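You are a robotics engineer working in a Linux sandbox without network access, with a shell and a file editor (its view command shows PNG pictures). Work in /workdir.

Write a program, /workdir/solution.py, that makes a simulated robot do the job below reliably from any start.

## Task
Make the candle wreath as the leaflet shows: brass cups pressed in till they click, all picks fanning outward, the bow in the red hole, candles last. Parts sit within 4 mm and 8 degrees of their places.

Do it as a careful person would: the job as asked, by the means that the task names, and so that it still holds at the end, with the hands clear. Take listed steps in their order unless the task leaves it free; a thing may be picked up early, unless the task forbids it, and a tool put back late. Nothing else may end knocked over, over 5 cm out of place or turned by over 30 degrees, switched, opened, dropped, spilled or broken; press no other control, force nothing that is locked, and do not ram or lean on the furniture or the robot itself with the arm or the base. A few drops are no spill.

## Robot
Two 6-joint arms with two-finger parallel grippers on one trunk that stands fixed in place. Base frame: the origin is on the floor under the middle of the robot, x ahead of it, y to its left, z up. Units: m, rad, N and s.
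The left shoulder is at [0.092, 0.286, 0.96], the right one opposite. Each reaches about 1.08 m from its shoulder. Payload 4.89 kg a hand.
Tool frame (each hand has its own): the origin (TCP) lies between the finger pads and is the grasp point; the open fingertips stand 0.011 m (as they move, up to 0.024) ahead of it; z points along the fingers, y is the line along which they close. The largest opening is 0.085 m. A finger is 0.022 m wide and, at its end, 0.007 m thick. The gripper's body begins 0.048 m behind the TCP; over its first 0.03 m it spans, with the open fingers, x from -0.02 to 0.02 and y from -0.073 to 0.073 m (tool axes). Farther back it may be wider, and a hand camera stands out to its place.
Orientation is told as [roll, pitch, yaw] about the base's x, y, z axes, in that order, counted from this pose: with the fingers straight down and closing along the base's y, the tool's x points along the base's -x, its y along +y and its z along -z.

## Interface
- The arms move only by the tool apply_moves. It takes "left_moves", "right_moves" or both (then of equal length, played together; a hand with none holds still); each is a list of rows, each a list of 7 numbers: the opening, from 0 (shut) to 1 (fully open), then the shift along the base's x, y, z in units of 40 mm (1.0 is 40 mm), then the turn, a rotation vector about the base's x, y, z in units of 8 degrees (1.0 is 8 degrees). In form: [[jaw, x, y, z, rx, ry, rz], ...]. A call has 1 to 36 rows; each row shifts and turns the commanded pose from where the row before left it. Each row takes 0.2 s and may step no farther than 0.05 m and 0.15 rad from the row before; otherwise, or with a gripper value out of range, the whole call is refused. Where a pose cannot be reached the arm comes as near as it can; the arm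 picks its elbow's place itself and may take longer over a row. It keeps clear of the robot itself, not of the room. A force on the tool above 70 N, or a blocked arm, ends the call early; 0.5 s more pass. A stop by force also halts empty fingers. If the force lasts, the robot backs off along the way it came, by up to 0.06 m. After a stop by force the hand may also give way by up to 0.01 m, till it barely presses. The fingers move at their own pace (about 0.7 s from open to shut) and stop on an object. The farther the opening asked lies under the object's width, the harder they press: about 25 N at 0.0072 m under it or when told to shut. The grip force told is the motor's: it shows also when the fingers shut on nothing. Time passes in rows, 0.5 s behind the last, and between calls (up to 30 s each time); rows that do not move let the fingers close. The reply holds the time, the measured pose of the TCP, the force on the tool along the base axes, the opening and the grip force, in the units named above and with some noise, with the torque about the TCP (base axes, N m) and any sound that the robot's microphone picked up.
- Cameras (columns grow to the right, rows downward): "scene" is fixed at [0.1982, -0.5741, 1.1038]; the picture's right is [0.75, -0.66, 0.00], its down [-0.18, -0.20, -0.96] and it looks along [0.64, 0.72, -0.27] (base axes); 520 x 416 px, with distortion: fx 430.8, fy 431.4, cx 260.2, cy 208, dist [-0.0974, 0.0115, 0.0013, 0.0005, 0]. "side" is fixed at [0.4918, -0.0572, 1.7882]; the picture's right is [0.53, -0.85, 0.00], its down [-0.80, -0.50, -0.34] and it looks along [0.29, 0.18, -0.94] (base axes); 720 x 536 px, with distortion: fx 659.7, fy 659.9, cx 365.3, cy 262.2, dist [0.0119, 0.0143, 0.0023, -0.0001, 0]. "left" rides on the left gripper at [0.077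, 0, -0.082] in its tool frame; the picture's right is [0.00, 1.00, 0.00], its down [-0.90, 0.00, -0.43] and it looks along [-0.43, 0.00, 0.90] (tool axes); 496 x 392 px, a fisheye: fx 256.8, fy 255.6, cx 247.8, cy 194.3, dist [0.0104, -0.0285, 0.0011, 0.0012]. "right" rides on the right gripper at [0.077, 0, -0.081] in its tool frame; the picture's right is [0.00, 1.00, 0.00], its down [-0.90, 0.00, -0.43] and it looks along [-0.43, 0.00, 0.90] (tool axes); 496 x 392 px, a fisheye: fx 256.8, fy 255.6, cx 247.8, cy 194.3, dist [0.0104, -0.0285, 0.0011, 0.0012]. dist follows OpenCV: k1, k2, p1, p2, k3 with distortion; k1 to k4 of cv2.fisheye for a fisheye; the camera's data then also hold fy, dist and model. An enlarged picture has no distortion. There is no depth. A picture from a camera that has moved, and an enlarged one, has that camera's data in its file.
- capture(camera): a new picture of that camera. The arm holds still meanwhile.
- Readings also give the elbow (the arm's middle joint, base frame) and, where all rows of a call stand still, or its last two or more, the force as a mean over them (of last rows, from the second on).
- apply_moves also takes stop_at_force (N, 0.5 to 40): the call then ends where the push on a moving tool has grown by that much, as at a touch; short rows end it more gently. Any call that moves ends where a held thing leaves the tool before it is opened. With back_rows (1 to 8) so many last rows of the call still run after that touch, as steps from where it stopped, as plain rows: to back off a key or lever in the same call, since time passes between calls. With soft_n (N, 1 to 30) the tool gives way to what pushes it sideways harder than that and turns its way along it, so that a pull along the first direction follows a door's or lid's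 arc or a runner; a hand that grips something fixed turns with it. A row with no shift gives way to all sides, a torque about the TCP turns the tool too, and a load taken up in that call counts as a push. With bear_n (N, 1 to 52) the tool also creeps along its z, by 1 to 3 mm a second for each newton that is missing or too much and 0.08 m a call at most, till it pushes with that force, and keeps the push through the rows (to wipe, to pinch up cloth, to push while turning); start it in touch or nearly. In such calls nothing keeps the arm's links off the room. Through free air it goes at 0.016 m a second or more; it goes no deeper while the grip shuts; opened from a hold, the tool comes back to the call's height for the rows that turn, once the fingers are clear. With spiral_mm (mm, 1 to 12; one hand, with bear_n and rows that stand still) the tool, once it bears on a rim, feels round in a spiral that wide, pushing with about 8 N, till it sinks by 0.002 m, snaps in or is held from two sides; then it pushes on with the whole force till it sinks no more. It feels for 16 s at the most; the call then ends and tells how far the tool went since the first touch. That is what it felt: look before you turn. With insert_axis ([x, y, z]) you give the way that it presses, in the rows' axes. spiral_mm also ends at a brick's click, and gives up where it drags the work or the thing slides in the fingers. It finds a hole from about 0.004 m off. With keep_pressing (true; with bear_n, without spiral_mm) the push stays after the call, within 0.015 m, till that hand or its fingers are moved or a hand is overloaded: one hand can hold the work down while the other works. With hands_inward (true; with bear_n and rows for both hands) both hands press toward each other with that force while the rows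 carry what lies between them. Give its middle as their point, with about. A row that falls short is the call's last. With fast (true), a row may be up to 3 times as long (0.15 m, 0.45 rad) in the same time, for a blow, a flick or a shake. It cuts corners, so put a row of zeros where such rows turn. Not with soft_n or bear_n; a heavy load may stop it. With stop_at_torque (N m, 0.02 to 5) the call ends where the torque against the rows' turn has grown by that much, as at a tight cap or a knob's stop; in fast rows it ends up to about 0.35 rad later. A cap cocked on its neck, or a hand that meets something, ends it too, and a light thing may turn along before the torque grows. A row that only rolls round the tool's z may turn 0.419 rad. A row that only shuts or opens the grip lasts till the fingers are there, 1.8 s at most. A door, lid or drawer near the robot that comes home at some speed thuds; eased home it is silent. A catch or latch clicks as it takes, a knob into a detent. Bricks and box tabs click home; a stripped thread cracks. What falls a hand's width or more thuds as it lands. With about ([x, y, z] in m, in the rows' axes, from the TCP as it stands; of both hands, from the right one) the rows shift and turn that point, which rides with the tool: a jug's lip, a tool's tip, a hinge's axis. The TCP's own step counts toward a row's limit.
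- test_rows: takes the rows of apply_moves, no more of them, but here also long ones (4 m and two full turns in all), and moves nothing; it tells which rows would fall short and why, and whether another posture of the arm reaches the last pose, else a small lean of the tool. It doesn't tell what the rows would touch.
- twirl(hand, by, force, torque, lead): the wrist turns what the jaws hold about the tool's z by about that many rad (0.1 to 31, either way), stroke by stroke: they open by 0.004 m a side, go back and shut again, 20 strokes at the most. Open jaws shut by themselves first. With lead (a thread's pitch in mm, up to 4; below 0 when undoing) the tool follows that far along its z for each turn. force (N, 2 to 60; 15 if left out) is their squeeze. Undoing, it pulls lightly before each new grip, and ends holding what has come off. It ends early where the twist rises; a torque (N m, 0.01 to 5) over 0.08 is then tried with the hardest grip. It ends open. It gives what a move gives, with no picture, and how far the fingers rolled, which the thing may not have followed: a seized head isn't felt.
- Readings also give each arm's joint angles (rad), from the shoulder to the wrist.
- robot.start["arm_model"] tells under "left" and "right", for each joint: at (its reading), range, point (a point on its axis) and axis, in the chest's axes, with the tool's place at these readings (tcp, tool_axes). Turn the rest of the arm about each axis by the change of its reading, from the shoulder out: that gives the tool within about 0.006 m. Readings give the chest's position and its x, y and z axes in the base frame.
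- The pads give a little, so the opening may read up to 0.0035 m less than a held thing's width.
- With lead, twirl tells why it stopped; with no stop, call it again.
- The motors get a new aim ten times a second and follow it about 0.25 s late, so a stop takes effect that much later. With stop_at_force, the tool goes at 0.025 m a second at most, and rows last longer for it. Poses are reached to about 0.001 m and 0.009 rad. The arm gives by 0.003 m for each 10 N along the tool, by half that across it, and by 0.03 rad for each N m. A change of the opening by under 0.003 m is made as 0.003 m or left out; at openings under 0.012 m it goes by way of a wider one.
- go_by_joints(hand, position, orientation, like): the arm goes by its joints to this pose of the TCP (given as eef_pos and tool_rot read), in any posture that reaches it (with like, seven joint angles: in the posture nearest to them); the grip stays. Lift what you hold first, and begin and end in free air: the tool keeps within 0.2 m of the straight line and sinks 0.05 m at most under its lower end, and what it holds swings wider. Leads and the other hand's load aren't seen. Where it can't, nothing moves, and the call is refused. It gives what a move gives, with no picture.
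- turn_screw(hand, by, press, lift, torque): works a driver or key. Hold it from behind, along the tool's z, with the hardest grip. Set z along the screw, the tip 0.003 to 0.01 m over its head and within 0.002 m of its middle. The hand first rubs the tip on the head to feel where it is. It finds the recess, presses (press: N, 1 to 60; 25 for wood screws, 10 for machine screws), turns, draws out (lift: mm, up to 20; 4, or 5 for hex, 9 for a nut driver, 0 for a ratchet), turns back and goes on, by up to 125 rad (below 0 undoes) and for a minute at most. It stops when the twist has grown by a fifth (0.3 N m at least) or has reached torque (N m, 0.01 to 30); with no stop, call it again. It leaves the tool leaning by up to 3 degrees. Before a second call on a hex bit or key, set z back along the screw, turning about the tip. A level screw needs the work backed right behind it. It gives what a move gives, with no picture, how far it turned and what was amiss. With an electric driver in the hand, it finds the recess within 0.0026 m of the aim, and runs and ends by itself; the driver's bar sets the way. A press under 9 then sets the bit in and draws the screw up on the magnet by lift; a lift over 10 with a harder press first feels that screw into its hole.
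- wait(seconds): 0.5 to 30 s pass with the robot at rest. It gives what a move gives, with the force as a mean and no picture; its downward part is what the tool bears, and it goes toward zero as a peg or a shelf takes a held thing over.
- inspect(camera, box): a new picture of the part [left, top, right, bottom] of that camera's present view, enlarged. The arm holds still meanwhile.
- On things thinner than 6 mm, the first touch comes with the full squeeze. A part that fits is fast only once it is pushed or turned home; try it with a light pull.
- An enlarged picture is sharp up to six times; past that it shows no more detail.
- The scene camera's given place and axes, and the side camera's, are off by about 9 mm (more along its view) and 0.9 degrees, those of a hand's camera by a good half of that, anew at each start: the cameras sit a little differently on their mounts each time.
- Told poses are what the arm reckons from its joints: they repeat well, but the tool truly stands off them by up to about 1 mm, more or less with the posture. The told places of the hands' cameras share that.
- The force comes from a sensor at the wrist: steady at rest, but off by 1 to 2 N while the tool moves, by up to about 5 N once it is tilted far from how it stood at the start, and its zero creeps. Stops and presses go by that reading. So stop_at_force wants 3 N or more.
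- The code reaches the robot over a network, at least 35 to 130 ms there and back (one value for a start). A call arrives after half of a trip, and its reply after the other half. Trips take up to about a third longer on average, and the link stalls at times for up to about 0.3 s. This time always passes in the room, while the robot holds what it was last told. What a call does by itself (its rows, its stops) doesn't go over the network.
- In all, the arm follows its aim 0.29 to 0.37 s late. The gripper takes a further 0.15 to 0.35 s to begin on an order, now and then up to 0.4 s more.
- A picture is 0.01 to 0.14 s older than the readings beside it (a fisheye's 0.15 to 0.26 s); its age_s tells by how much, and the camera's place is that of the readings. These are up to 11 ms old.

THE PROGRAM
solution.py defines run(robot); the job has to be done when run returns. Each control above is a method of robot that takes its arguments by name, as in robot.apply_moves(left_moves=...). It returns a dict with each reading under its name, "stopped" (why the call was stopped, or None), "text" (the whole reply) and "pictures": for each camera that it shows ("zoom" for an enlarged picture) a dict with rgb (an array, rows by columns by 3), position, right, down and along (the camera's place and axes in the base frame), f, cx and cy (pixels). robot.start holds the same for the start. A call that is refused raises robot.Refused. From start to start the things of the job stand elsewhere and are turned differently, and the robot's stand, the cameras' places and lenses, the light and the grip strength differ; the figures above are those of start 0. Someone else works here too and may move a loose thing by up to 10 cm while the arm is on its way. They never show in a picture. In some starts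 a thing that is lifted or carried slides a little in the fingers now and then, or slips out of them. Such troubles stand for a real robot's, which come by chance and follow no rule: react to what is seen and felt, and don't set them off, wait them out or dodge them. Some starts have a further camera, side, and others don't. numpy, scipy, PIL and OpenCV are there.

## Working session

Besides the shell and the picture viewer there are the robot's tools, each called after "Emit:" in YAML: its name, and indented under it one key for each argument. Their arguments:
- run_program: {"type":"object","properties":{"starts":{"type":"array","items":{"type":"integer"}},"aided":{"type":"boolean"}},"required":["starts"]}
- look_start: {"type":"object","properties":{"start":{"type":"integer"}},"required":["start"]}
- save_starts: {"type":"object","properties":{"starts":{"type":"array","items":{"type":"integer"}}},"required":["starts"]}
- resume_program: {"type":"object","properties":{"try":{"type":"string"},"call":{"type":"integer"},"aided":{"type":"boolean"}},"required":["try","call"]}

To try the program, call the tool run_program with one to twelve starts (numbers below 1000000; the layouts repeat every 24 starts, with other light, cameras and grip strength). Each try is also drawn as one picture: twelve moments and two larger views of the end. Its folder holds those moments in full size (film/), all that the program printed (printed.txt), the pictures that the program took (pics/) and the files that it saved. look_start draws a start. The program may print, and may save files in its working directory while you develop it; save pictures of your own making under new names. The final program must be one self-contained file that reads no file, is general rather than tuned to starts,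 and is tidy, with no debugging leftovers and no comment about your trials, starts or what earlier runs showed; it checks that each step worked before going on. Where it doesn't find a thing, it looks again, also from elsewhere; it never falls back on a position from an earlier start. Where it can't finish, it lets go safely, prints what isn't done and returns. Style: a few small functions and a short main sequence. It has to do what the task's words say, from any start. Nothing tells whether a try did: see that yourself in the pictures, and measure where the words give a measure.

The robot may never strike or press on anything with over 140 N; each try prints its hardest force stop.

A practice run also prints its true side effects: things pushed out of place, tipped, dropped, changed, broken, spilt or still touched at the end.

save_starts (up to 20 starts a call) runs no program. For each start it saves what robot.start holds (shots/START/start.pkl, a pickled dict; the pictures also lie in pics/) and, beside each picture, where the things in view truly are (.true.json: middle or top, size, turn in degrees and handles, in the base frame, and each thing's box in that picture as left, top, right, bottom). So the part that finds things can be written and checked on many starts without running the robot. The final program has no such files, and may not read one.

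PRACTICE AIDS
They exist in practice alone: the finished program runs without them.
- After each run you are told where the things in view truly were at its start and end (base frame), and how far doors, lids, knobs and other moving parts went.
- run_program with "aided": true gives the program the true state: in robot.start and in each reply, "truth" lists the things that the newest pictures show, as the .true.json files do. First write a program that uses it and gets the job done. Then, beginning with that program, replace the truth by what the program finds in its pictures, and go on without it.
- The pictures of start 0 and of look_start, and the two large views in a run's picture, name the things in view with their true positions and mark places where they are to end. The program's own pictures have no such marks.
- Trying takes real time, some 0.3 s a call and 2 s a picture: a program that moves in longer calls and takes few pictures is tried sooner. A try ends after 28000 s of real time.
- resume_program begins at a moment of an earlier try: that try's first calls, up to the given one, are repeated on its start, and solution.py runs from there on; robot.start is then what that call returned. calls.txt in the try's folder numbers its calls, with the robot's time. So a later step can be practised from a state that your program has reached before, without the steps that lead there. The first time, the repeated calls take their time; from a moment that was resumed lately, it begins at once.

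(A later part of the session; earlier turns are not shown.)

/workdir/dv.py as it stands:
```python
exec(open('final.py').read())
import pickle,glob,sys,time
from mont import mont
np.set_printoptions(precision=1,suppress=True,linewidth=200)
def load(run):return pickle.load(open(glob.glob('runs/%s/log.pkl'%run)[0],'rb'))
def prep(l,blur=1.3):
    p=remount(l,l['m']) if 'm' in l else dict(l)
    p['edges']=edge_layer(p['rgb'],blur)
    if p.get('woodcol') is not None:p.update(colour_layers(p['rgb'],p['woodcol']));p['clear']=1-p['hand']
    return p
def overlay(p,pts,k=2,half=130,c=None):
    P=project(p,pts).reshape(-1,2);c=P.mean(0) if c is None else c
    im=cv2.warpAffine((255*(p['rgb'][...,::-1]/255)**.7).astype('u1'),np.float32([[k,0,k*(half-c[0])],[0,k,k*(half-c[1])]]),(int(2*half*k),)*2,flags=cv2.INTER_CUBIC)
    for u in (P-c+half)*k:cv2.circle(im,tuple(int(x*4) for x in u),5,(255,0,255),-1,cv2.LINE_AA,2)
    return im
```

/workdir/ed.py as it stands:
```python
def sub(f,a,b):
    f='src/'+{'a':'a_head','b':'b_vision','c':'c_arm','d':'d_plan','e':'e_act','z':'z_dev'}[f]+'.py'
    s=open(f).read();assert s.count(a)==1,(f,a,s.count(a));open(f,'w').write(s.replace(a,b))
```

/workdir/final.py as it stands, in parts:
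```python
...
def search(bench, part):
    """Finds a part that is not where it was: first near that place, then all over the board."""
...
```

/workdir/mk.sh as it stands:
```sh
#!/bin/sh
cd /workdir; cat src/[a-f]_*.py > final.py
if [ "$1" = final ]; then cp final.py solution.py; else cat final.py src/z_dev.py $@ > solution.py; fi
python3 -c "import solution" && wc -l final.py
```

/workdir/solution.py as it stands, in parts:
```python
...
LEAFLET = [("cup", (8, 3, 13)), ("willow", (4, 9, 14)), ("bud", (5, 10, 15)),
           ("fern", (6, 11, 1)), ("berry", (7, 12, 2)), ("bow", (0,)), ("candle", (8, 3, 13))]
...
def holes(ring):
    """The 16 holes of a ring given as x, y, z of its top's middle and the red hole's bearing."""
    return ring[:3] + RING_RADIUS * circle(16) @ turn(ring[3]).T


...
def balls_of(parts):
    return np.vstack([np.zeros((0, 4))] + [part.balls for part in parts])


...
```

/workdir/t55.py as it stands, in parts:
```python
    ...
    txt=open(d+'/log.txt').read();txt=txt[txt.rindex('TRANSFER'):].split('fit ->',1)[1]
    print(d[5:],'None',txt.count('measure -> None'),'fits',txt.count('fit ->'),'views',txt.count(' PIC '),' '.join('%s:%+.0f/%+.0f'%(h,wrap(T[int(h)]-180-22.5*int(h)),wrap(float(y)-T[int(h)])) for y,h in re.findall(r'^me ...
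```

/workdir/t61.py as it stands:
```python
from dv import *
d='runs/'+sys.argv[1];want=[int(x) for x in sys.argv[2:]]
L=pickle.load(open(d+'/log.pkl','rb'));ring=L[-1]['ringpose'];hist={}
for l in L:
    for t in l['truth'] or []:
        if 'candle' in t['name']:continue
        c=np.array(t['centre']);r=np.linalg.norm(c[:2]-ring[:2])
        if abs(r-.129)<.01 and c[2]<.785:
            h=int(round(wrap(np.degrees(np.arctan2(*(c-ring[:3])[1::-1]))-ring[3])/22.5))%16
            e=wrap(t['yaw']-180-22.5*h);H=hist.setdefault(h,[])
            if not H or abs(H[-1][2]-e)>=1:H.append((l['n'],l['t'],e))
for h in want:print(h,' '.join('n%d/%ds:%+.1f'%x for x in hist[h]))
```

```bash
cd /workdir && python - <<'E'
from ed import sub
sub('b','''    marks = np.c_[holes(ring), [0.011 if i in (0, *LEAFLET[0][1]) else 0.007 for i in range(16)]]
    total, balls = 0, np.vstack([marks, balls_of(others)])
''','''    marks = np.c_[holes(ring), np.where(MARKS == "white", 0.007, 0.011)][MARKS == colour]
    total, balls = 0, np.vstack([marks, balls_of(others)])
''')
sub('b',"Views that have other parts, the ring's marks or the room in line with it do not count.","Views that have other parts, a mark of that colour or the room in line with it do not count.")
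sub('a','''RING_RADIUS = 0.095
''','''MARKS = np.array(["red"] + ["brass" if i in LEAFLET[0][1] else "white" for i in range(1, 16)])
RING_RADIUS = 0.095
''')
E
./mk.sh >/dev/null; python t62.py bud > /tmp/t62.out 2>&1; cat /tmp/t62.out; ./mk.sh final; awk 'length>100' solution.py; diff <(cat old/src_028/[a-f]_*.py) solution.py | grep -c '^[<>]'; python -m pyflakes solution.py 2>&1 | head; rm -rf old/src_035; cp -r src old/src_035
```

```text
old wide near 11 right 5 low [0.26, 0.28, 0.29, 0.29, 0.3] false top [(0.17, 'bud'), (0.19, 'bud'), (0.21, 'bud'), (0.22, 'bud'), (0.22, 'bud'), (0.23, 'bud')]
old close near 6 right 6 low [0.26, 0.33, 0.33, 0.34, 0.35, 0.35] false top [(0.15, 'bud'), (0.16, 'bud'), (0.22, 'bud'), (0.24, 'bud'), (0.25, 'bud')]
new wide near 11 right 6 low [0.19, 0.26, 0.28, 0.29, 0.3, 0.3] false top [(0.15, 'bud'), (0.15, 'bud'), (0.16, 'bud'), (0.16, 'bud'), (0.17, 'bud'), (0.2, 'bud')]
new close near 6 right 6 low [0.26, 0.33, 0.34, 0.34, 0.35, 0.35] false top [(0.11, 'bud'), (0.14, 'bud'), (0.14, 'bud'), (0.16, 'bud'), (0.18, 'bud')]
1237 final.py
80
python3.13: No module named pyflakes
```

Emit:
run_program:
  starts: [200,201,202,203,204,205]

```text
start 200: the program ran to its end; ended at 656 s after 358 calls; force stops 0; side effects: none; picture: runs/035_start200/film.png
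truly, at the start (base frame, m): dinner candle middle [0.925, -0.099, 0.79], turned -90.0 degrees; dinner candle middle [0.925, -0.15, 0.79], turned -90.0 degrees; dinner candle middle [0.925, -0.201, 0.79], turned -90.0 degrees; willow pick middle [0.835, 0.426, 0.769], turned 90.0 degrees; willow pick middle [0.833, -0.275, 0.769], turned -90.0 degrees; willow pick middle [0.671, 0.425, 0.769], turned 90.0 degrees; bud pick middle [0.67, -0.276, 0.769], turned -90.0 degrees; bud pick middle [0.67, -0.155, 0.769], turned -90.0 degrees; bud pick middle [0.752, 0.305, 0.769], turned 90.0 degrees; fern pick middle [0.752, -0.156, 0.769], turned -90.0 degrees; fern pick middle [0.752, -0.275, 0.769], turned -90.0 degrees; fern pick middle [0.67, 0.306, 0.769], turned 90.0 degrees; berry pick middle [0.833, -0.156, 0.769], turned -90.0 degrees; berry pick middle [0.753, 0.426, 0.769], turned 90.0 degrees; berry pick middle [0.835, 0.306, 0.769], turned 90.0 degrees; bow pick middle [0.925, -0.286, 0.777], turned -90.0 degrees
truly, at the end (base frame, m): dinner candle middle [0.895, 0.074, 0.818], turned -50.0 degrees; dinner candle middle [0.763, 0.162, 0.818], turned -90.0 degrees; dinner candle middle [0.763, -0.013, 0.818], turned -90.0 degrees; willow pick middle [0.709, 0.166, 0.773], turned 135.0 degrees; willow pick middle [0.8, -0.054, 0.773], turned -90.0 degrees; willow pick middle [0.919, 0.124, 0.773], turned 22.0 degrees; bud pick middle [0.849, -0.044, 0.773], turned -69.0 degrees; bud pick middle [0.681, 0.125, 0.773], turned 157.0 degrees; bud pick middle [0.892, 0.166, 0.773], turned 45.0 degrees; fern pick middle [0.891, -0.016, 0.773], turned -45.0 degrees; fern pick middle [0.681, 0.024, 0.773], turned -155.0 degrees; fern pick middle [0.85, 0.193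, 0.774], turned 66.0 degrees; berry pick middle [0.708, -0.016, 0.773], turned -135.0 degrees; berry pick middle [0.801, 0.204, 0.773], turned 90.0 degrees; berry pick middle [0.918, 0.023, 0.773], turned -27.0 degrees; bow pick middle [0.672, 0.074, 0.781], turned -179.0 degrees
The wreath is finished.

start 201: the program ran to its end; ended at 667 s after 362 calls; force stops 0; side effects: none; picture: runs/035_start201/film.png
truly, at the start (base frame, m): dinner candle middle [0.925, -0.199, 0.79], turned -90.0 degrees; dinner candle middle [0.925, -0.25, 0.79], turned -90.0 degrees; dinner candle middle [0.925, -0.301, 0.79], turned -90.0 degrees; willow pick middle [0.835, 0.326, 0.769], turned 90.0 degrees; willow pick middle [0.833, -0.375, 0.769], turned -90.0 degrees; willow pick middle [0.671, 0.325, 0.769], turned 90.0 degrees; bud pick middle [0.67, -0.376, 0.769], turned -90.0 degrees; bud pick middle [0.67, -0.255, 0.769], turned -90.0 degrees; bud pick middle [0.752, 0.205, 0.769], turned 90.0 degrees; fern pick middle [0.752, -0.256, 0.769], turned -90.0 degrees; fern pick middle [0.752, -0.375, 0.769], turned -90.0 degrees; fern pick middle [0.67, 0.206, 0.769], turned 90.0 degrees; berry pick middle [0.833, -0.256, 0.769], turned -90.0 degrees; berry pick middle [0.753, 0.326, 0.769], turned 90.0 degrees; berry pick middle [0.835, 0.206, 0.769], turned 90.0 degrees; bow pick middle [0.925, -0.386, 0.777], turned -90.0 degrees
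truly, at the end (base frame, m): dinner candle middle [0.895, -0.025, 0.818], turned -50.0 degrees; dinner candle middle [0.764, -0.113, 0.818], turned -70.0 degrees; dinner candle middle [0.763, 0.062, 0.818], turned -90.0 degrees; willow pick middle [0.709, 0.067, 0.773], turned 135.0 degrees; willow pick middle [0.799, -0.154, 0.773], turned -91.0 degrees; willow pick middle [0.919, 0.025, 0.773], turned 23.0 degrees; bud pick middle [0.891, 0.066, 0.773], turned 45.0 degrees; bud pick middle [0.849, -0.144, 0.773], turned -69.0 degrees; bud pick middle [0.681, 0.025, 0.773], turned 157.0 degrees; fern pick middle [0.892, -0.116, 0.773], turned -45.0 degrees; fern pick middle [0.682, -0.076, 0.773], turned -154.0 degrees; fern pick middle [0.85, 0.094, 0.773], turned 67.0 degrees; berry pick middle [0.708, -0.115, 0.773], turned -136.0 degrees; berry pick middle [0.919, -0.074, 0.773], turned -21.0 degrees; berry pick middle [0.799, 0.104, 0.773], turned 92.0 degrees; bow pick middle [0.672, -0.026, 0.781], turned -180.0 degrees
The wreath is finished.

start 202: the program ran to its end; ended at 723 s after 380 calls; force stops 0; side effects: none; picture: runs/035_start202/film.png
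truly, at the start (base frame, m): dinner candle middle [0.925, -0.149, 0.79], turned -90.0 degrees; dinner candle middle [0.925, -0.2, 0.79], turned -90.0 degrees; dinner candle middle [0.925, -0.251, 0.79], turned -90.0 degrees; willow pick middle [0.835, 0.376, 0.769], turned 90.0 degrees; willow pick middle [0.833, -0.325, 0.769], turned -90.0 degrees; willow pick middle [0.671, 0.375, 0.769], turned 90.0 degrees; bud pick middle [0.67, -0.326, 0.769], turned -90.0 degrees; bud pick middle [0.67, -0.205, 0.769], turned -90.0 degrees; bud pick middle [0.752, 0.255, 0.769], turned 90.0 degrees; fern pick middle [0.752, -0.206, 0.769], turned -90.0 degrees; fern pick middle [0.752, -0.325, 0.769], turned -90.0 degrees; fern pick middle [0.67, 0.256, 0.769], turned 90.0 degrees; berry pick middle [0.833, -0.206, 0.769], turned -90.0 degrees; berry pick middle [0.753, 0.376, 0.769], turned 90.0 degrees; berry pick middle [0.835, 0.256, 0.769], turned 90.0 degrees; bow pick middle [0.925, -0.336, 0.777], turned -90.0 degrees
truly, at the end (base frame, m): dinner candle middle [0.763, 0.113, 0.818], turned -90.0 degrees; dinner candle middle [0.895, 0.026, 0.818], turned -110.0 degrees; dinner candle middle [0.763, -0.063, 0.819], turned -90.0 degrees; willow pick middle [0.709, 0.117, 0.773], turned 135.0 degrees; willow pick middle [0.801, -0.104, 0.773], turned -87.0 degrees; willow pick middle [0.919, 0.075, 0.773], turned 24.0 degrees; bud pick middle [0.892, 0.116, 0.773], turned 45.0 degrees; bud pick middle [0.85, -0.094, 0.773], turned -66.0 degrees; bud pick middle [0.68, 0.072, 0.773], turned 163.0 degrees; fern pick middle [0.892, -0.066, 0.773], turned -45.0 degrees; fern pick middle [0.681, -0.024, 0.773], turned -158.0 degrees; fern pick middle [0.85, 0.144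, 0.773], turned 67.0 degrees; berry pick middle [0.709, -0.066, 0.773], turned -135.0 degrees; berry pick middle [0.918, -0.027, 0.773], turned -27.0 degrees; berry pick middle [0.8, 0.154, 0.773], turned 91.0 degrees; bow pick middle [0.672, 0.024, 0.781], turned -178.0 degrees
The wreath is finished.

start 203: the program ran to its end; ended at 641 s after 343 calls; force stops 0; side effects: none; picture: runs/035_start203/film.png
truly, at the start (base frame, m): dinner candle middle [0.925, -0.149, 0.79], turned -90.0 degrees; dinner candle middle [0.925, -0.2, 0.79], turned -90.0 degrees; dinner candle middle [0.925, -0.251, 0.79], turned -90.0 degrees; willow pick middle [0.835, 0.376, 0.769], turned 90.0 degrees; willow pick middle [0.833, -0.325, 0.769], turned -90.0 degrees; willow pick middle [0.671, 0.375, 0.769], turned 90.0 degrees; bud pick middle [0.67, -0.326, 0.769], turned -90.0 degrees; bud pick middle [0.67, -0.205, 0.769], turned -90.0 degrees; bud pick middle [0.752, 0.255, 0.769], turned 90.0 degrees; fern pick middle [0.752, -0.206, 0.769], turned -90.0 degrees; fern pick middle [0.752, -0.325, 0.769], turned -90.0 degrees; fern pick middle [0.67, 0.256, 0.769], turned 90.0 degrees; berry pick middle [0.833, -0.206, 0.769], turned -90.0 degrees; berry pick middle [0.753, 0.376, 0.769], turned 90.0 degrees; berry pick middle [0.835, 0.256, 0.769], turned 90.0 degrees; bow pick middle [0.925, -0.336, 0.777], turned -90.0 degrees
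truly, at the end (base frame, m): dinner candle middle [0.895, 0.026, 0.818], turned -50.0 degrees; dinner candle middle [0.764, -0.062, 0.818], turned -69.0 degrees; dinner candle middle [0.763, 0.113, 0.818], turned -90.0 degrees; willow pick middle [0.709, 0.116, 0.773], turned 135.0 degrees; willow pick middle [0.8, -0.104, 0.773], turned -90.0 degrees; willow pick middle [0.919, 0.075, 0.773], turned 24.0 degrees; bud pick middle [0.892, 0.116, 0.773], turned 45.0 degrees; bud pick middle [0.85, -0.094, 0.773], turned -66.0 degrees; bud pick middle [0.681, 0.074, 0.773], turned 158.0 degrees; fern pick middle [0.892, -0.066, 0.773], turned -45.0 degrees; fern pick middle [0.681, -0.024, 0.773], turned -158.0 degrees; fern pick middle [0.85, 0.144, 0.773], turned 67.0 degrees; berry pick middle [0.708, -0.066, 0.773], turned -135.0 degrees; berry pick middle [0.8, 0.154, 0.773], turned 90.0 degrees; berry pick middle [0.92, -0.024, 0.773], turned -20.0 degrees; bow pick middle [0.672, 0.024, 0.781], turned -178.0 degrees
The wreath is finished.

start 204: the program ran to its end; ended at 636 s after 341 calls; force stops 0; side effects: none; picture: runs/035_start204/film.png
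truly, at the start (base frame, m): dinner candle middle [0.925, -0.149, 0.79], turned -90.0 degrees; dinner candle middle [0.925, -0.2, 0.79], turned -90.0 degrees; dinner candle middle [0.925, -0.251, 0.79], turned -90.0 degrees; willow pick middle [0.835, 0.376, 0.769], turned 90.0 degrees; willow pick middle [0.833, -0.325, 0.769], turned -90.0 degrees; willow pick middle [0.671, 0.375, 0.769], turned 90.0 degrees; bud pick middle [0.67, -0.326, 0.769], turned -90.0 degrees; bud pick middle [0.67, -0.205, 0.769], turned -90.0 degrees; bud pick middle [0.752, 0.255, 0.769], turned 90.0 degrees; fern pick middle [0.752, -0.206, 0.769], turned -90.0 degrees; fern pick middle [0.752, -0.325, 0.769], turned -90.0 degrees; fern pick middle [0.67, 0.256, 0.769], turned 90.0 degrees; berry pick middle [0.833, -0.206, 0.769], turned -90.0 degrees; berry pick middle [0.753, 0.376, 0.769], turned 90.0 degrees; berry pick middle [0.835, 0.256, 0.769], turned 90.0 degrees; bow pick middle [0.925, -0.336, 0.777], turned -90.0 degrees
truly, at the end (base frame, m): dinner candle middle [0.763, 0.113, 0.818], turned -90.0 degrees; dinner candle middle [0.894, 0.025, 0.818], turned -110.0 degrees; dinner candle middle [0.763, -0.062, 0.818], turned -90.0 degrees; willow pick middle [0.709, 0.117, 0.773], turned 135.0 degrees; willow pick middle [0.799, -0.104, 0.773], turned -90.0 degrees; willow pick middle [0.92, 0.073, 0.773], turned 21.0 degrees; bud pick middle [0.892, 0.116, 0.773], turned 45.0 degrees; bud pick middle [0.85, -0.094, 0.773], turned -67.0 degrees; bud pick middle [0.681, 0.075, 0.773], turned 157.0 degrees; fern pick middle [0.891, -0.066, 0.773], turned -45.0 degrees; fern pick middle [0.68, -0.024, 0.773], turned -159.0 degrees; fern pick middle [0.85, 0.143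, 0.774], turned 66.0 degrees; berry pick middle [0.708, -0.066, 0.773], turned -135.0 degrees; berry pick middle [0.919, -0.026, 0.773], turned -23.0 degrees; berry pick middle [0.8, 0.154, 0.773], turned 91.0 degrees; bow pick middle [0.672, 0.025, 0.781], turned -179.0 degrees
The wreath is finished.

start 205: the program ran to its end; ended at 833 s after 438 calls; force stops 0; side effects: none; picture: runs/035_start205/film.png
truly, at the start (base frame, m): dinner candle middle [0.925, -0.149, 0.79], turned -90.0 degrees; dinner candle middle [0.925, -0.2, 0.79], turned -90.0 degrees; dinner candle middle [0.925, -0.251, 0.79], turned -90.0 degrees; willow pick middle [0.835, 0.376, 0.769], turned 90.0 degrees; willow pick middle [0.833, -0.325, 0.769], turned -90.0 degrees; willow pick middle [0.671, 0.375, 0.769], turned 90.0 degrees; bud pick middle [0.67, -0.326, 0.769], turned -90.0 degrees; bud pick middle [0.67, -0.205, 0.769], turned -90.0 degrees; bud pick middle [0.752, 0.255, 0.769], turned 90.0 degrees; fern pick middle [0.752, -0.206, 0.769], turned -90.0 degrees; fern pick middle [0.752, -0.325, 0.769], turned -90.0 degrees; fern pick middle [0.67, 0.256, 0.769], turned 90.0 degrees; berry pick middle [0.833, -0.206, 0.769], turned -90.0 degrees; berry pick middle [0.753, 0.376, 0.769], turned 90.0 degrees; berry pick middle [0.835, 0.256, 0.769], turned 90.0 degrees; bow pick middle [0.925, -0.336, 0.777], turned -90.0 degrees
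truly, at the end (base frame, m): dinner candle middle [0.895, 0.024, 0.818], turned -50.0 degrees; dinner candle middle [0.763, -0.063, 0.818], turned -70.0 degrees; dinner candle middle [0.763, 0.113, 0.818], turned -90.0 degrees; willow pick middle [0.709, 0.116, 0.773], turned 135.0 degrees; willow pick middle [0.799, -0.104, 0.773], turned -91.0 degrees; willow pick middle [0.92, 0.073, 0.773], turned 21.0 degrees; bud pick middle [0.85, -0.094, 0.773], turned -67.0 degrees; bud pick middle [0.682, 0.076, 0.773], turned 154.0 degrees; bud pick middle [0.892, 0.116, 0.773], turned 45.0 degrees; fern pick middle [0.891, -0.066, 0.773], turned -45.0 degrees; fern pick middle [0.68, -0.023, 0.773], turned -160.0 degrees; fern pick middle [0.851, 0.143, 0.774], turned 65.0 degrees; berry pick middle [0.708, -0.066, 0.772], turned -135.0 degrees; berry pick middle [0.918, -0.027, 0.773], turned -26.0 degrees; berry pick middle [0.8, 0.154, 0.773], turned 90.0 degrees; bow pick middle [0.672, 0.023, 0.781], turned -177.0 degrees
The wreath is finished.
```

Emit:
run_program:
  starts: [206,207,208,209,210,211]

```text
start 206: the program ran to its end; ended at 647 s after 350 calls; force stops 0; side effects: none; picture: runs/036_start206/film.png
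truly, at the start (base frame, m): dinner candle middle [0.925, -0.149, 0.79], turned -90.0 degrees; dinner candle middle [0.925, -0.2, 0.79], turned -90.0 degrees; dinner candle middle [0.925, -0.251, 0.79], turned -90.0 degrees; willow pick middle [0.835, 0.376, 0.769], turned 90.0 degrees; willow pick middle [0.833, -0.325, 0.769], turned -90.0 degrees; willow pick middle [0.671, 0.375, 0.769], turned 90.0 degrees; bud pick middle [0.67, -0.326, 0.769], turned -90.0 degrees; bud pick middle [0.67, -0.205, 0.769], turned -90.0 degrees; bud pick middle [0.752, 0.255, 0.769], turned 90.0 degrees; fern pick middle [0.752, -0.206, 0.769], turned -90.0 degrees; fern pick middle [0.752, -0.325, 0.769], turned -90.0 degrees; fern pick middle [0.67, 0.256, 0.769], turned 90.0 degrees; berry pick middle [0.833, -0.206, 0.769], turned -90.0 degrees; berry pick middle [0.753, 0.376, 0.769], turned 90.0 degrees; berry pick middle [0.835, 0.256, 0.769], turned 90.0 degrees; bow pick middle [0.925, -0.336, 0.777], turned -90.0 degrees
truly, at the end (base frame, m): dinner candle middle [0.895, 0.025, 0.818], turned -50.0 degrees; dinner candle middle [0.763, -0.063, 0.818], turned -70.0 degrees; dinner candle middle [0.764, 0.113, 0.818], turned -90.0 degrees; willow pick middle [0.708, 0.116, 0.773], turned 135.0 degrees; willow pick middle [0.799, -0.104, 0.773], turned -92.0 degrees; willow pick middle [0.919, 0.074, 0.773], turned 21.0 degrees; bud pick middle [0.891, 0.117, 0.773], turned 45.0 degrees; bud pick middle [0.849, -0.094, 0.773], turned -68.0 degrees; bud pick middle [0.68, 0.074, 0.773], turned 159.0 degrees; fern pick middle [0.892, -0.066, 0.773], turned -45.0 degrees; fern pick middle [0.681, -0.025, 0.773], turned -157.0 degrees; fern pick middle [0.851,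 0.143, 0.774], turned 64.0 degrees; berry pick middle [0.708, -0.065, 0.773], turned -135.0 degrees; berry pick middle [0.919, -0.025, 0.773], turned -23.0 degrees; berry pick middle [0.799, 0.154, 0.773], turned 92.0 degrees; bow pick middle [0.672, 0.025, 0.781], turned -179.0 degrees
The wreath is finished.

start 207: the program ran to its end; ended at 645 s after 344 calls; force stops 0; side effects: none; picture: runs/036_start207/film.png
truly, at the start (base frame, m): dinner candle middle [0.925, -0.149, 0.79], turned -90.0 degrees; dinner candle middle [0.925, -0.2, 0.79], turned -90.0 degrees; dinner candle middle [0.925, -0.251, 0.79], turned -90.0 degrees; willow pick middle [0.835, 0.376, 0.769], turned 90.0 degrees; willow pick middle [0.833, -0.325, 0.769], turned -90.0 degrees; willow pick middle [0.671, 0.375, 0.769], turned 90.0 degrees; bud pick middle [0.67, -0.326, 0.769], turned -90.0 degrees; bud pick middle [0.67, -0.205, 0.769], turned -90.0 degrees; bud pick middle [0.752, 0.255, 0.769], turned 90.0 degrees; fern pick middle [0.752, -0.206, 0.769], turned -90.0 degrees; fern pick middle [0.752, -0.325, 0.769], turned -90.0 degrees; fern pick middle [0.67, 0.256, 0.769], turned 90.0 degrees; berry pick middle [0.833, -0.206, 0.769], turned -90.0 degrees; berry pick middle [0.753, 0.376, 0.769], turned 90.0 degrees; berry pick middle [0.835, 0.256, 0.769], turned 90.0 degrees; bow pick middle [0.925, -0.336, 0.777], turned -90.0 degrees
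truly, at the end (base frame, m): dinner candle middle [0.763, 0.113, 0.818], turned -90.0 degrees; dinner candle middle [0.894, 0.025, 0.818], turned -110.0 degrees; dinner candle middle [0.763, -0.063, 0.818], turned -90.0 degrees; willow pick middle [0.919, 0.075, 0.773], turned 25.0 degrees; willow pick middle [0.799, -0.104, 0.773], turned -90.0 degrees; willow pick middle [0.709, 0.117, 0.773], turned 135.0 degrees; bud pick middle [0.891, 0.116, 0.773], turned 45.0 degrees; bud pick middle [0.849, -0.094, 0.773], turned -68.0 degrees; bud pick middle [0.681, 0.074, 0.773], turned 159.0 degrees; fern pick middle [0.892, -0.066, 0.773], turned -45.0 degrees; fern pick middle [0.681, -0.024, 0.773], turned -158.0 degrees; fern pick middle [0.85, 0.144, 0.773], turned 66.0 degrees; berry pick middle [0.708, -0.066, 0.773], turned -135.0 degrees; berry pick middle [0.919, -0.025, 0.773], turned -22.0 degrees; berry pick middle [0.8, 0.154, 0.773], turned 91.0 degrees; bow pick middle [0.672, 0.024, 0.781], turned -177.0 degrees
The wreath is finished.

start 208: the program ran to its end; ended at 674 s after 374 calls; force stops 0; side effects: none; picture: runs/036_start208/film.png
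truly, at the start (base frame, m): dinner candle middle [0.925, -0.149, 0.79], turned -90.0 degrees; dinner candle middle [0.925, -0.2, 0.79], turned -90.0 degrees; dinner candle middle [0.925, -0.251, 0.79], turned -90.0 degrees; willow pick middle [0.835, 0.376, 0.769], turned 90.0 degrees; willow pick middle [0.833, -0.325, 0.769], turned -90.0 degrees; willow pick middle [0.671, 0.375, 0.769], turned 90.0 degrees; bud pick middle [0.67, -0.326, 0.769], turned -90.0 degrees; bud pick middle [0.67, -0.205, 0.769], turned -90.0 degrees; bud pick middle [0.752, 0.255, 0.769], turned 90.0 degrees; fern pick middle [0.752, -0.206, 0.769], turned -90.0 degrees; fern pick middle [0.752, -0.325, 0.769], turned -90.0 degrees; fern pick middle [0.67, 0.256, 0.769], turned 90.0 degrees; berry pick middle [0.833, -0.206, 0.769], turned -90.0 degrees; berry pick middle [0.753, 0.376, 0.769], turned 90.0 degrees; berry pick middle [0.835, 0.256, 0.769], turned 90.0 degrees; bow pick middle [0.925, -0.336, 0.777], turned -90.0 degrees
truly, at the end (base frame, m): dinner candle middle [0.764, -0.062, 0.818], turned -70.0 degrees; dinner candle middle [0.763, 0.113, 0.818], turned -90.0 degrees; dinner candle middle [0.894, 0.025, 0.818], turned -90.0 degrees; willow pick middle [0.709, 0.117, 0.773], turned 135.0 degrees; willow pick middle [0.802, -0.104, 0.773], turned -84.0 degrees; willow pick middle [0.919, 0.074, 0.773], turned 24.0 degrees; bud pick middle [0.891, 0.115, 0.773], turned 45.0 degrees; bud pick middle [0.85, -0.094, 0.774], turned -64.0 degrees; bud pick middle [0.68, 0.074, 0.773], turned 160.0 degrees; fern pick middle [0.891, -0.067, 0.773], turned -45.0 degrees; fern pick middle [0.68, -0.024, 0.773], turned -157.0 degrees; fern pick middle [0.85, 0.143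, 0.773], turned 67.0 degrees; berry pick middle [0.707, -0.066, 0.773], turned -136.0 degrees; berry pick middle [0.917, -0.027, 0.773], turned -24.0 degrees; berry pick middle [0.8, 0.154, 0.773], turned 91.0 degrees; bow pick middle [0.671, 0.025, 0.781], turned -179.0 degrees
The wreath is finished.

start 209: the program ran to its end; ended at 641 s after 340 calls; force stops 0; side effects: none; picture: runs/036_start209/film.png
truly, at the start (base frame, m): dinner candle middle [0.925, -0.149, 0.79], turned -90.0 degrees; dinner candle middle [0.925, -0.2, 0.79], turned -90.0 degrees; dinner candle middle [0.925, -0.251, 0.79], turned -90.0 degrees; willow pick middle [0.835, 0.376, 0.769], turned 90.0 degrees; willow pick middle [0.833, -0.325, 0.769], turned -90.0 degrees; willow pick middle [0.671, 0.375, 0.769], turned 90.0 degrees; bud pick middle [0.67, -0.326, 0.769], turned -90.0 degrees; bud pick middle [0.67, -0.205, 0.769], turned -90.0 degrees; bud pick middle [0.752, 0.255, 0.769], turned 90.0 degrees; fern pick middle [0.752, -0.206, 0.769], turned -90.0 degrees; fern pick middle [0.752, -0.325, 0.769], turned -90.0 degrees; fern pick middle [0.67, 0.256, 0.769], turned 90.0 degrees; berry pick middle [0.833, -0.206, 0.769], turned -90.0 degrees; berry pick middle [0.753, 0.376, 0.769], turned 90.0 degrees; berry pick middle [0.835, 0.256, 0.769], turned 90.0 degrees; bow pick middle [0.925, -0.336, 0.777], turned -90.0 degrees
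truly, at the end (base frame, m): dinner candle middle [0.895, 0.024, 0.818], turned -70.0 degrees; dinner candle middle [0.763, -0.063, 0.818], turned -70.0 degrees; dinner candle middle [0.764, 0.113, 0.818], turned -90.0 degrees; willow pick middle [0.709, 0.117, 0.773], turned 135.0 degrees; willow pick middle [0.798, -0.104, 0.773], turned -93.0 degrees; willow pick middle [0.919, 0.075, 0.773], turned 24.0 degrees; bud pick middle [0.849, -0.094, 0.773], turned -69.0 degrees; bud pick middle [0.681, 0.075, 0.773], turned 157.0 degrees; bud pick middle [0.892, 0.116, 0.773], turned 45.0 degrees; fern pick middle [0.891, -0.066, 0.773], turned -45.0 degrees; fern pick middle [0.681, -0.024, 0.773], turned -158.0 degrees; fern pick middle [0.85, 0.144, 0.773], turned 67.0 degrees; berry pick middle [0.707, -0.065, 0.773], turned -136.0 degrees; berry pick middle [0.919, -0.025, 0.773], turned -21.0 degrees; berry pick middle [0.8, 0.154, 0.773], turned 90.0 degrees; bow pick middle [0.672, 0.024, 0.781], turned -178.0 degrees
The wreath is finished.

start 210: the program ran to its end; ended at 879 s after 452 calls; force stops 0; side effects: none; picture: runs/036_start210/film.png
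truly, at the start (base frame, m): dinner candle middle [0.925, -0.149, 0.79], turned -90.0 degrees; dinner candle middle [0.925, -0.2, 0.79], turned -90.0 degrees; dinner candle middle [0.925, -0.251, 0.79], turned -90.0 degrees; willow pick middle [0.835, 0.376, 0.769], turned 90.0 degrees; willow pick middle [0.833, -0.325, 0.769], turned -90.0 degrees; willow pick middle [0.671, 0.375, 0.769], turned 90.0 degrees; bud pick middle [0.67, -0.326, 0.769], turned -90.0 degrees; bud pick middle [0.67, -0.205, 0.769], turned -90.0 degrees; bud pick middle [0.752, 0.255, 0.769], turned 90.0 degrees; fern pick middle [0.752, -0.206, 0.769], turned -90.0 degrees; fern pick middle [0.752, -0.325, 0.769], turned -90.0 degrees; fern pick middle [0.67, 0.256, 0.769], turned 90.0 degrees; berry pick middle [0.833, -0.206, 0.769], turned -90.0 degrees; berry pick middle [0.753, 0.376, 0.769], turned 90.0 degrees; berry pick middle [0.835, 0.256, 0.769], turned 90.0 degrees; bow pick middle [0.925, -0.336, 0.777], turned -90.0 degrees
truly, at the end (base frame, m): dinner candle middle [0.895, 0.026, 0.818], turned -50.0 degrees; dinner candle middle [0.764, -0.063, 0.818], turned -70.0 degrees; dinner candle middle [0.763, 0.112, 0.818], turned -90.0 degrees; willow pick middle [0.919, 0.075, 0.773], turned 23.0 degrees; willow pick middle [0.803, -0.104, 0.773], turned -84.0 degrees; willow pick middle [0.708, 0.116, 0.773], turned 135.0 degrees; bud pick middle [0.891, 0.116, 0.773], turned 45.0 degrees; bud pick middle [0.85, -0.094, 0.773], turned -68.0 degrees; bud pick middle [0.68, 0.072, 0.773], turned 164.0 degrees; fern pick middle [0.892, -0.066, 0.773], turned -45.0 degrees; fern pick middle [0.681, -0.025, 0.773], turned -157.0 degrees; fern pick middle [0.85, 0.144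, 0.773], turned 66.0 degrees; berry pick middle [0.709, -0.066, 0.773], turned -135.0 degrees; berry pick middle [0.92, -0.024, 0.773], turned -20.0 degrees; berry pick middle [0.8, 0.154, 0.773], turned 92.0 degrees; bow pick middle [0.672, 0.024, 0.781], turned -179.0 degrees
The wreath is finished.

start 211: the program ran to its end; ended at 673 s after 342 calls; force stops 0; side effects: none; picture: runs/036_start211/film.png
truly, at the start (base frame, m): dinner candle middle [0.925, -0.149, 0.79], turned -90.0 degrees; dinner candle middle [0.925, -0.2, 0.79], turned -90.0 degrees; dinner candle middle [0.925, -0.251, 0.79], turned -90.0 degrees; willow pick middle [0.835, 0.376, 0.769], turned 90.0 degrees; willow pick middle [0.833, -0.325, 0.769], turned -90.0 degrees; willow pick middle [0.671, 0.375, 0.769], turned 90.0 degrees; bud pick middle [0.67, -0.326, 0.769], turned -90.0 degrees; bud pick middle [0.67, -0.205, 0.769], turned -90.0 degrees; bud pick middle [0.752, 0.255, 0.769], turned 90.0 degrees; fern pick middle [0.752, -0.206, 0.769], turned -90.0 degrees; fern pick middle [0.752, -0.325, 0.769], turned -90.0 degrees; fern pick middle [0.67, 0.256, 0.769], turned 90.0 degrees; berry pick middle [0.833, -0.206, 0.769], turned -90.0 degrees; berry pick middle [0.753, 0.376, 0.769], turned 90.0 degrees; berry pick middle [0.835, 0.256, 0.769], turned 90.0 degrees; bow pick middle [0.925, -0.336, 0.777], turned -90.0 degrees
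truly, at the end (base frame, m): dinner candle middle [0.894, 0.024, 0.818], turned -70.0 degrees; dinner candle middle [0.763, -0.063, 0.818], turned -70.0 degrees; dinner candle middle [0.764, 0.112, 0.818], turned -90.0 degrees; willow pick middle [0.919, 0.075, 0.773], turned 23.0 degrees; willow pick middle [0.799, -0.104, 0.773], turned -91.0 degrees; willow pick middle [0.709, 0.117, 0.773], turned 135.0 degrees; bud pick middle [0.849, -0.094, 0.773], turned -69.0 degrees; bud pick middle [0.681, 0.075, 0.773], turned 157.0 degrees; bud pick middle [0.891, 0.116, 0.773], turned 45.0 degrees; fern pick middle [0.891, -0.066, 0.773], turned -45.0 degrees; fern pick middle [0.681, -0.024, 0.773], turned -159.0 degrees; fern pick middle [0.85, 0.144, 0.773], turned 66.0 degrees; berry pick middle [0.708, -0.066, 0.773], turned -135.0 degrees; berry pick middle [0.8, 0.154, 0.773], turned 91.0 degrees; berry pick middle [0.919, -0.025, 0.773], turned -23.0 degrees; bow pick middle [0.672, 0.025, 0.781], turned -180.0 degrees
The wreath is finished.
```

View /workdir/runs/035_start205/film.png

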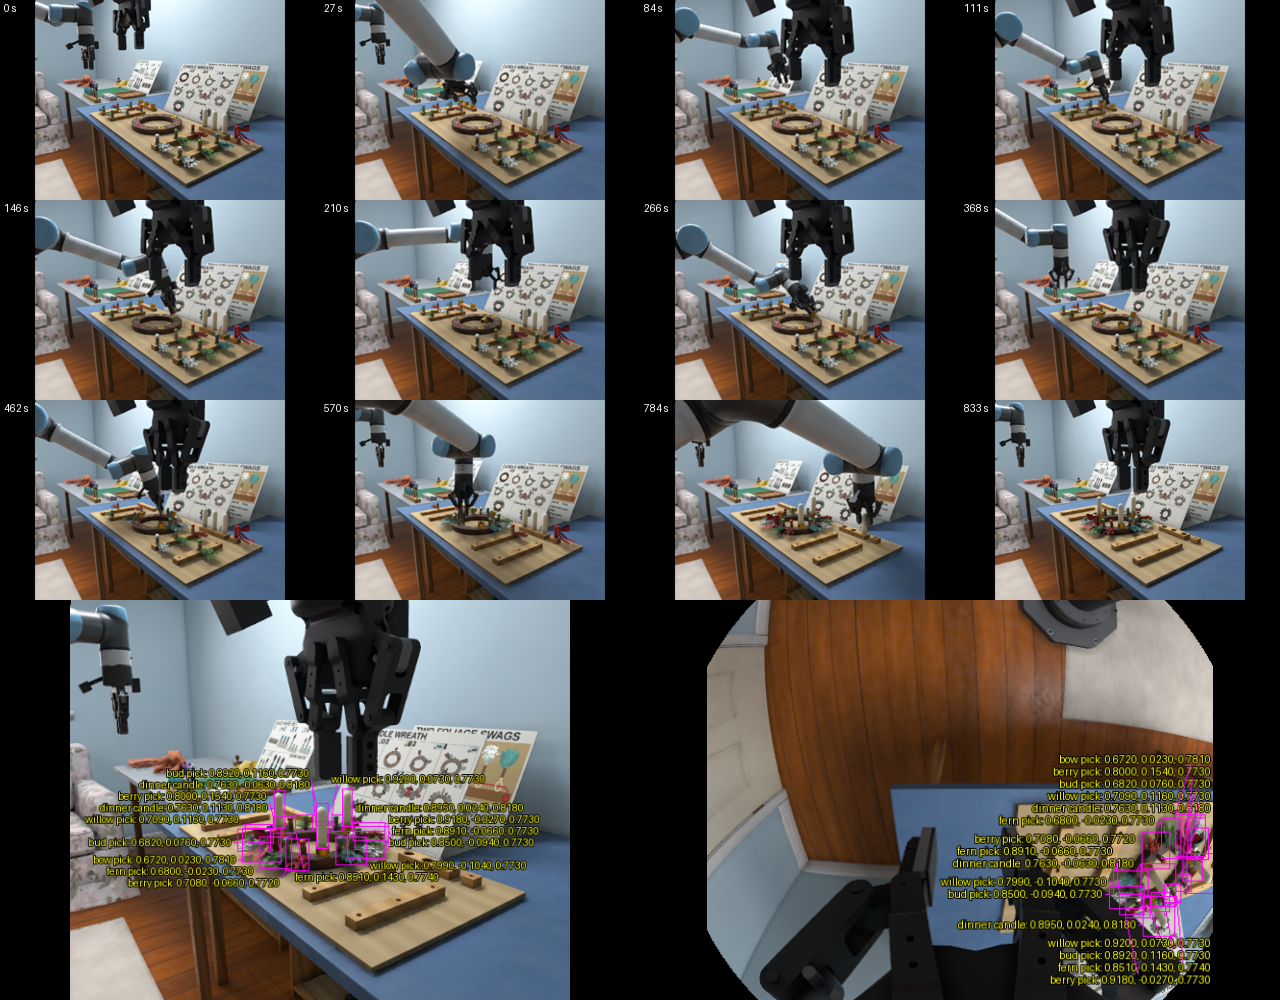

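```bash
cd /workdir && python - <<'E'
import glob,re
from PIL import Image,ImageDraw
for d in sorted(glob.glob('runs/03[56]_*')):
    fs=sorted(glob.glob(d+'/pics/*.png'))
    whole=[int(f.split('/')[-1][:3]) for f in fs if re.search('left|right',f) and int(f.split('/')[-1][:3])>52]
    print(d[5:],len(fs),'whole views after the survey:',whole)
E
cat runs/036_start210/printed.txt | head -5
```

```text
035_start200 103 whole views after the survey: []
035_start201 104 whole views after the survey: []
035_start202 107 whole views after the survey: []
035_start203 99 whole views after the survey: []
035_start204 98 whole views after the survey: []
035_start205 127 whole views after the survey: [104, 116, 119, 121, 123, 125, 128]
036_start206 101 whole views after the survey: []
036_start207 99 whole views after the survey: []
036_start208 107 whole views after the survey: []
036_start209 98 whole views after the survey: []
036_start210 145 whole views after the survey: [205, 216, 218, 221, 223, 225, 227, 231, 233, 235, 237, 239, 241, 244, 246, 248, 250, 252, 254, 258, 260, 262, 264, 266, 268]
036_start211 98 whole views after the survey: []
The wreath is finished.
```

```bash
cd /workdir && python - <<'E'
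import glob
from PIL import Image,ImageDraw
W=Image.new('RGB',(8*200,4*190))
for r,(d,lo,hi) in enumerate((('035_start205',54,150),('036_start210',180,300))):
    fs=[f for f in sorted(glob.glob('runs/%s/pics/*.png'%d)) if lo<=int(f.split('/')[-1][:3])<=hi]
    fs=[f for f in fs if 'zoom' in f]
    if len(fs)>16: fs=fs[:7]+fs[-9:]
    for k,f in enumerate(fs):
        im=Image.open(f).convert('RGB');im.thumbnail((200,190));ImageDraw.Draw(im).text((2,2),f.split('/')[-1][:3],fill=(255,0,255));W.paste(im,((k%8)*200,(2*r+k//8)*190))
W.save('/tmp/m.png')
E
```

```text
(no output)
```

View /tmp/m.png

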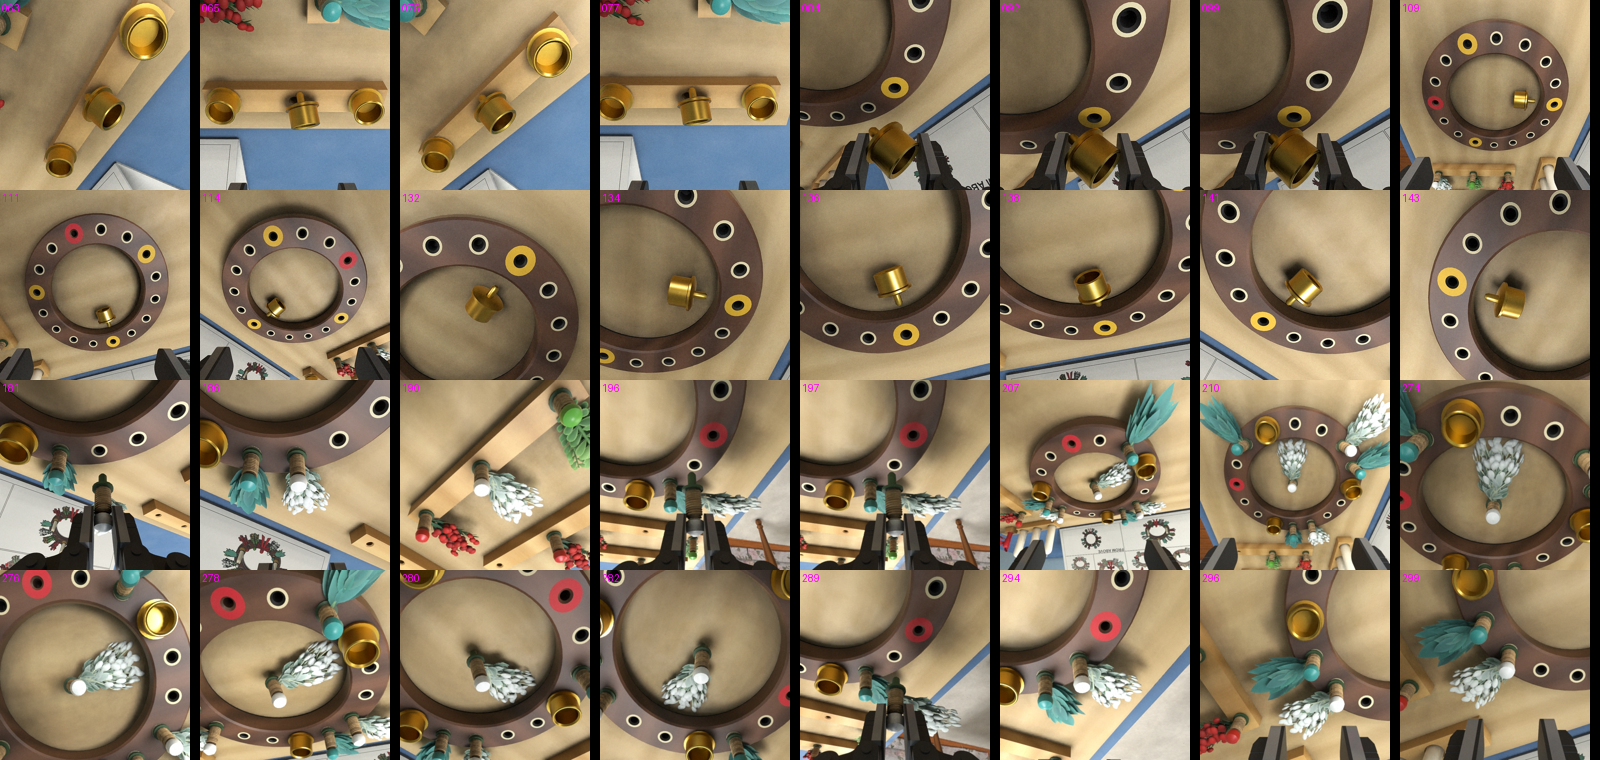

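```bash
cd /workdir && cp solution.py old/solution_036.py && ./mk.sh
```

```text
1237 final.py
```

Emit:
run_program:
  starts: [208,210]
  aided: true

```text
start 208: the program ran to its end; ended at 752 s after 397 calls; force stops 0; side effects: none; picture: runs/037_start208/film.png
truly, at the start (base frame, m): dinner candle middle [0.925, -0.149, 0.79], turned -90.0 degrees; dinner candle middle [0.925, -0.2, 0.79], turned -90.0 degrees; dinner candle middle [0.925, -0.251, 0.79], turned -90.0 degrees; willow pick middle [0.835, 0.376, 0.769], turned 90.0 degrees; willow pick middle [0.833, -0.325, 0.769], turned -90.0 degrees; willow pick middle [0.671, 0.375, 0.769], turned 90.0 degrees; bud pick middle [0.67, -0.326, 0.769], turned -90.0 degrees; bud pick middle [0.67, -0.205, 0.769], turned -90.0 degrees; bud pick middle [0.752, 0.255, 0.769], turned 90.0 degrees; fern pick middle [0.752, -0.206, 0.769], turned -90.0 degrees; fern pick middle [0.752, -0.325, 0.769], turned -90.0 degrees; fern pick middle [0.67, 0.256, 0.769], turned 90.0 degrees; berry pick middle [0.833, -0.206, 0.769], turned -90.0 degrees; berry pick middle [0.753, 0.376, 0.769], turned 90.0 degrees; berry pick middle [0.835, 0.256, 0.769], turned 90.0 degrees; bow pick middle [0.925, -0.336, 0.777], turned -90.0 degrees
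truly, at the end (base frame, m): dinner candle middle [0.763, 0.113, 0.818], turned -90.0 degrees; dinner candle middle [0.894, 0.025, 0.818], turned -110.0 degrees; dinner candle middle [0.764, -0.063, 0.818], turned -90.0 degrees; willow pick middle [0.709, 0.117, 0.773], turned 135.0 degrees; willow pick middle [0.8, -0.104, 0.773], turned -89.0 degrees; willow pick middle [0.92, 0.074, 0.773], turned 22.0 degrees; bud pick middle [0.892, 0.116, 0.773], turned 45.0 degrees; bud pick middle [0.849, -0.094, 0.773], turned -68.0 degrees; bud pick middle [0.681, 0.074, 0.773], turned 159.0 degrees; fern pick middle [0.892, -0.066, 0.773], turned -45.0 degrees; fern pick middle [0.68, -0.023, 0.773], turned -160.0 degrees; fern pick middle [0.85, 0.144, 0.774], turned 66.0 degrees; berry pick middle [0.708, -0.066, 0.773], turned -135.0 degrees; berry pick middle [0.919, -0.026, 0.773], turned -24.0 degrees; berry pick middle [0.801, 0.154, 0.773], turned 90.0 degrees; bow pick middle [0.672, 0.023, 0.781], turned -175.0 degrees
  76 l 167 carry [0.9234, 0.247, 0.8552] [  0.  -10.1  30.1] F[0.4, -0.1, -1.2] w0.0000  stopped in row 6 (left hand): the held thing left the tool; the commanded pose is now the measured o 
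121 again cup t39 s0.42 c2 -> 13
58 SHIFT bud [-2.  1.  2.] 5
73 SHIFT fern [2. 2. 2.] 5
The wreath is finished.

start 210: the program ran to its end; ended at 678 s after 344 calls; force stops 0; side effects: none; picture: runs/037_start210/film.png
truly, at the start (base frame, m): dinner candle middle [0.925, -0.149, 0.79], turned -90.0 degrees; dinner candle middle [0.925, -0.2, 0.79], turned -90.0 degrees; dinner candle middle [0.925, -0.251, 0.79], turned -90.0 degrees; willow pick middle [0.835, 0.376, 0.769], turned 90.0 degrees; willow pick middle [0.833, -0.325, 0.769], turned -90.0 degrees; willow pick middle [0.671, 0.375, 0.769], turned 90.0 degrees; bud pick middle [0.67, -0.326, 0.769], turned -90.0 degrees; bud pick middle [0.67, -0.205, 0.769], turned -90.0 degrees; bud pick middle [0.752, 0.255, 0.769], turned 90.0 degrees; fern pick middle [0.752, -0.206, 0.769], turned -90.0 degrees; fern pick middle [0.752, -0.325, 0.769], turned -90.0 degrees; fern pick middle [0.67, 0.256, 0.769], turned 90.0 degrees; berry pick middle [0.833, -0.206, 0.769], turned -90.0 degrees; berry pick middle [0.753, 0.376, 0.769], turned 90.0 degrees; berry pick middle [0.835, 0.256, 0.769], turned 90.0 degrees; bow pick middle [0.925, -0.336, 0.777], turned -90.0 degrees
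truly, at the end (base frame, m): dinner candle middle [0.895, 0.026, 0.818], turned -50.0 degrees; dinner candle middle [0.765, -0.062, 0.818], turned -112.0 degrees; dinner candle middle [0.763, 0.113, 0.818], turned -90.0 degrees; willow pick middle [0.92, 0.075, 0.773], turned 23.0 degrees; willow pick middle [0.799, -0.103, 0.773], turned -92.0 degrees; willow pick middle [0.709, 0.117, 0.773], turned 135.0 degrees; bud pick middle [0.892, 0.117, 0.773], turned 45.0 degrees; bud pick middle [0.851, -0.093, 0.773], turned -67.0 degrees; bud pick middle [0.681, 0.074, 0.773], turned 160.0 degrees; fern pick middle [0.892, -0.065, 0.773], turned -45.0 degrees; fern pick middle [0.682, -0.025, 0.773], turned -155.0 degrees; fern pick middle [0.85, 0.145, 0.773], turned 68.0 degrees; berry pick middle [0.709, -0.065, 0.773], turned -135.0 degrees; berry pick middle [0.919, -0.025, 0.773], turned -23.0 degrees; berry pick middle [0.799, 0.155, 0.773], turned 93.0 degrees; bow pick middle [0.673, 0.022, 0.781], turned -175.0 degrees
28 SHIFT willow [-6. 14. -2.] 29
The wreath is finished.
```

```bash
cd /workdir && cp old/solution_036.py solution.py; for r in 037_start208 037_start210; do python t61.py $r 4 5 15; grep -E "^measure.* h(4|15) " runs/$r/log.txt | sed -E 's/\[.*\] //' | tr '\n' ' ' | sed 's/measure -> //g; s/ ([0-9.]*s)//g'; echo; done
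```

```text
4 n148/298s:+0.0 n253/505s:+1.0
5 n189/376s:+1.5 n202/402s:+0.5 n348/694s:-0.5
15 n216/430s:-0.5 n239/478s:+0.5 n335/671s:+1.5
willow(y-89.4 t8 h4 s0.84) bud(y156.2 t8 h15 s0.76) willow(y-89.6 t8 h4 s0.55) bud(y157.8 t8 h15 s0.66) 
4 n99/218s:-2.0
5 n140/299s:+1.5 n293/614s:+0.5
15 n167/355s:+0.5 n195/412s:+1.5 n280/589s:+2.5
willow(y-89.2 t8 h4 s0.69) bud(y157.2 t7 h15 s0.80) willow(y-91.5 t8 h4 s0.80) bud(y159.1 t8 h15 s0.61) 
```

```bash
cd /workdir && cmp solution.py final.py && cmp solution.py runs/036_start211/solution.py && echo same && grep -n -i -E "truth|open\(|pickle|json|imwrite|debug|trial run|start [0-9]" solution.py; wc -l solution.py
```

```text
same
1237 solution.py
```

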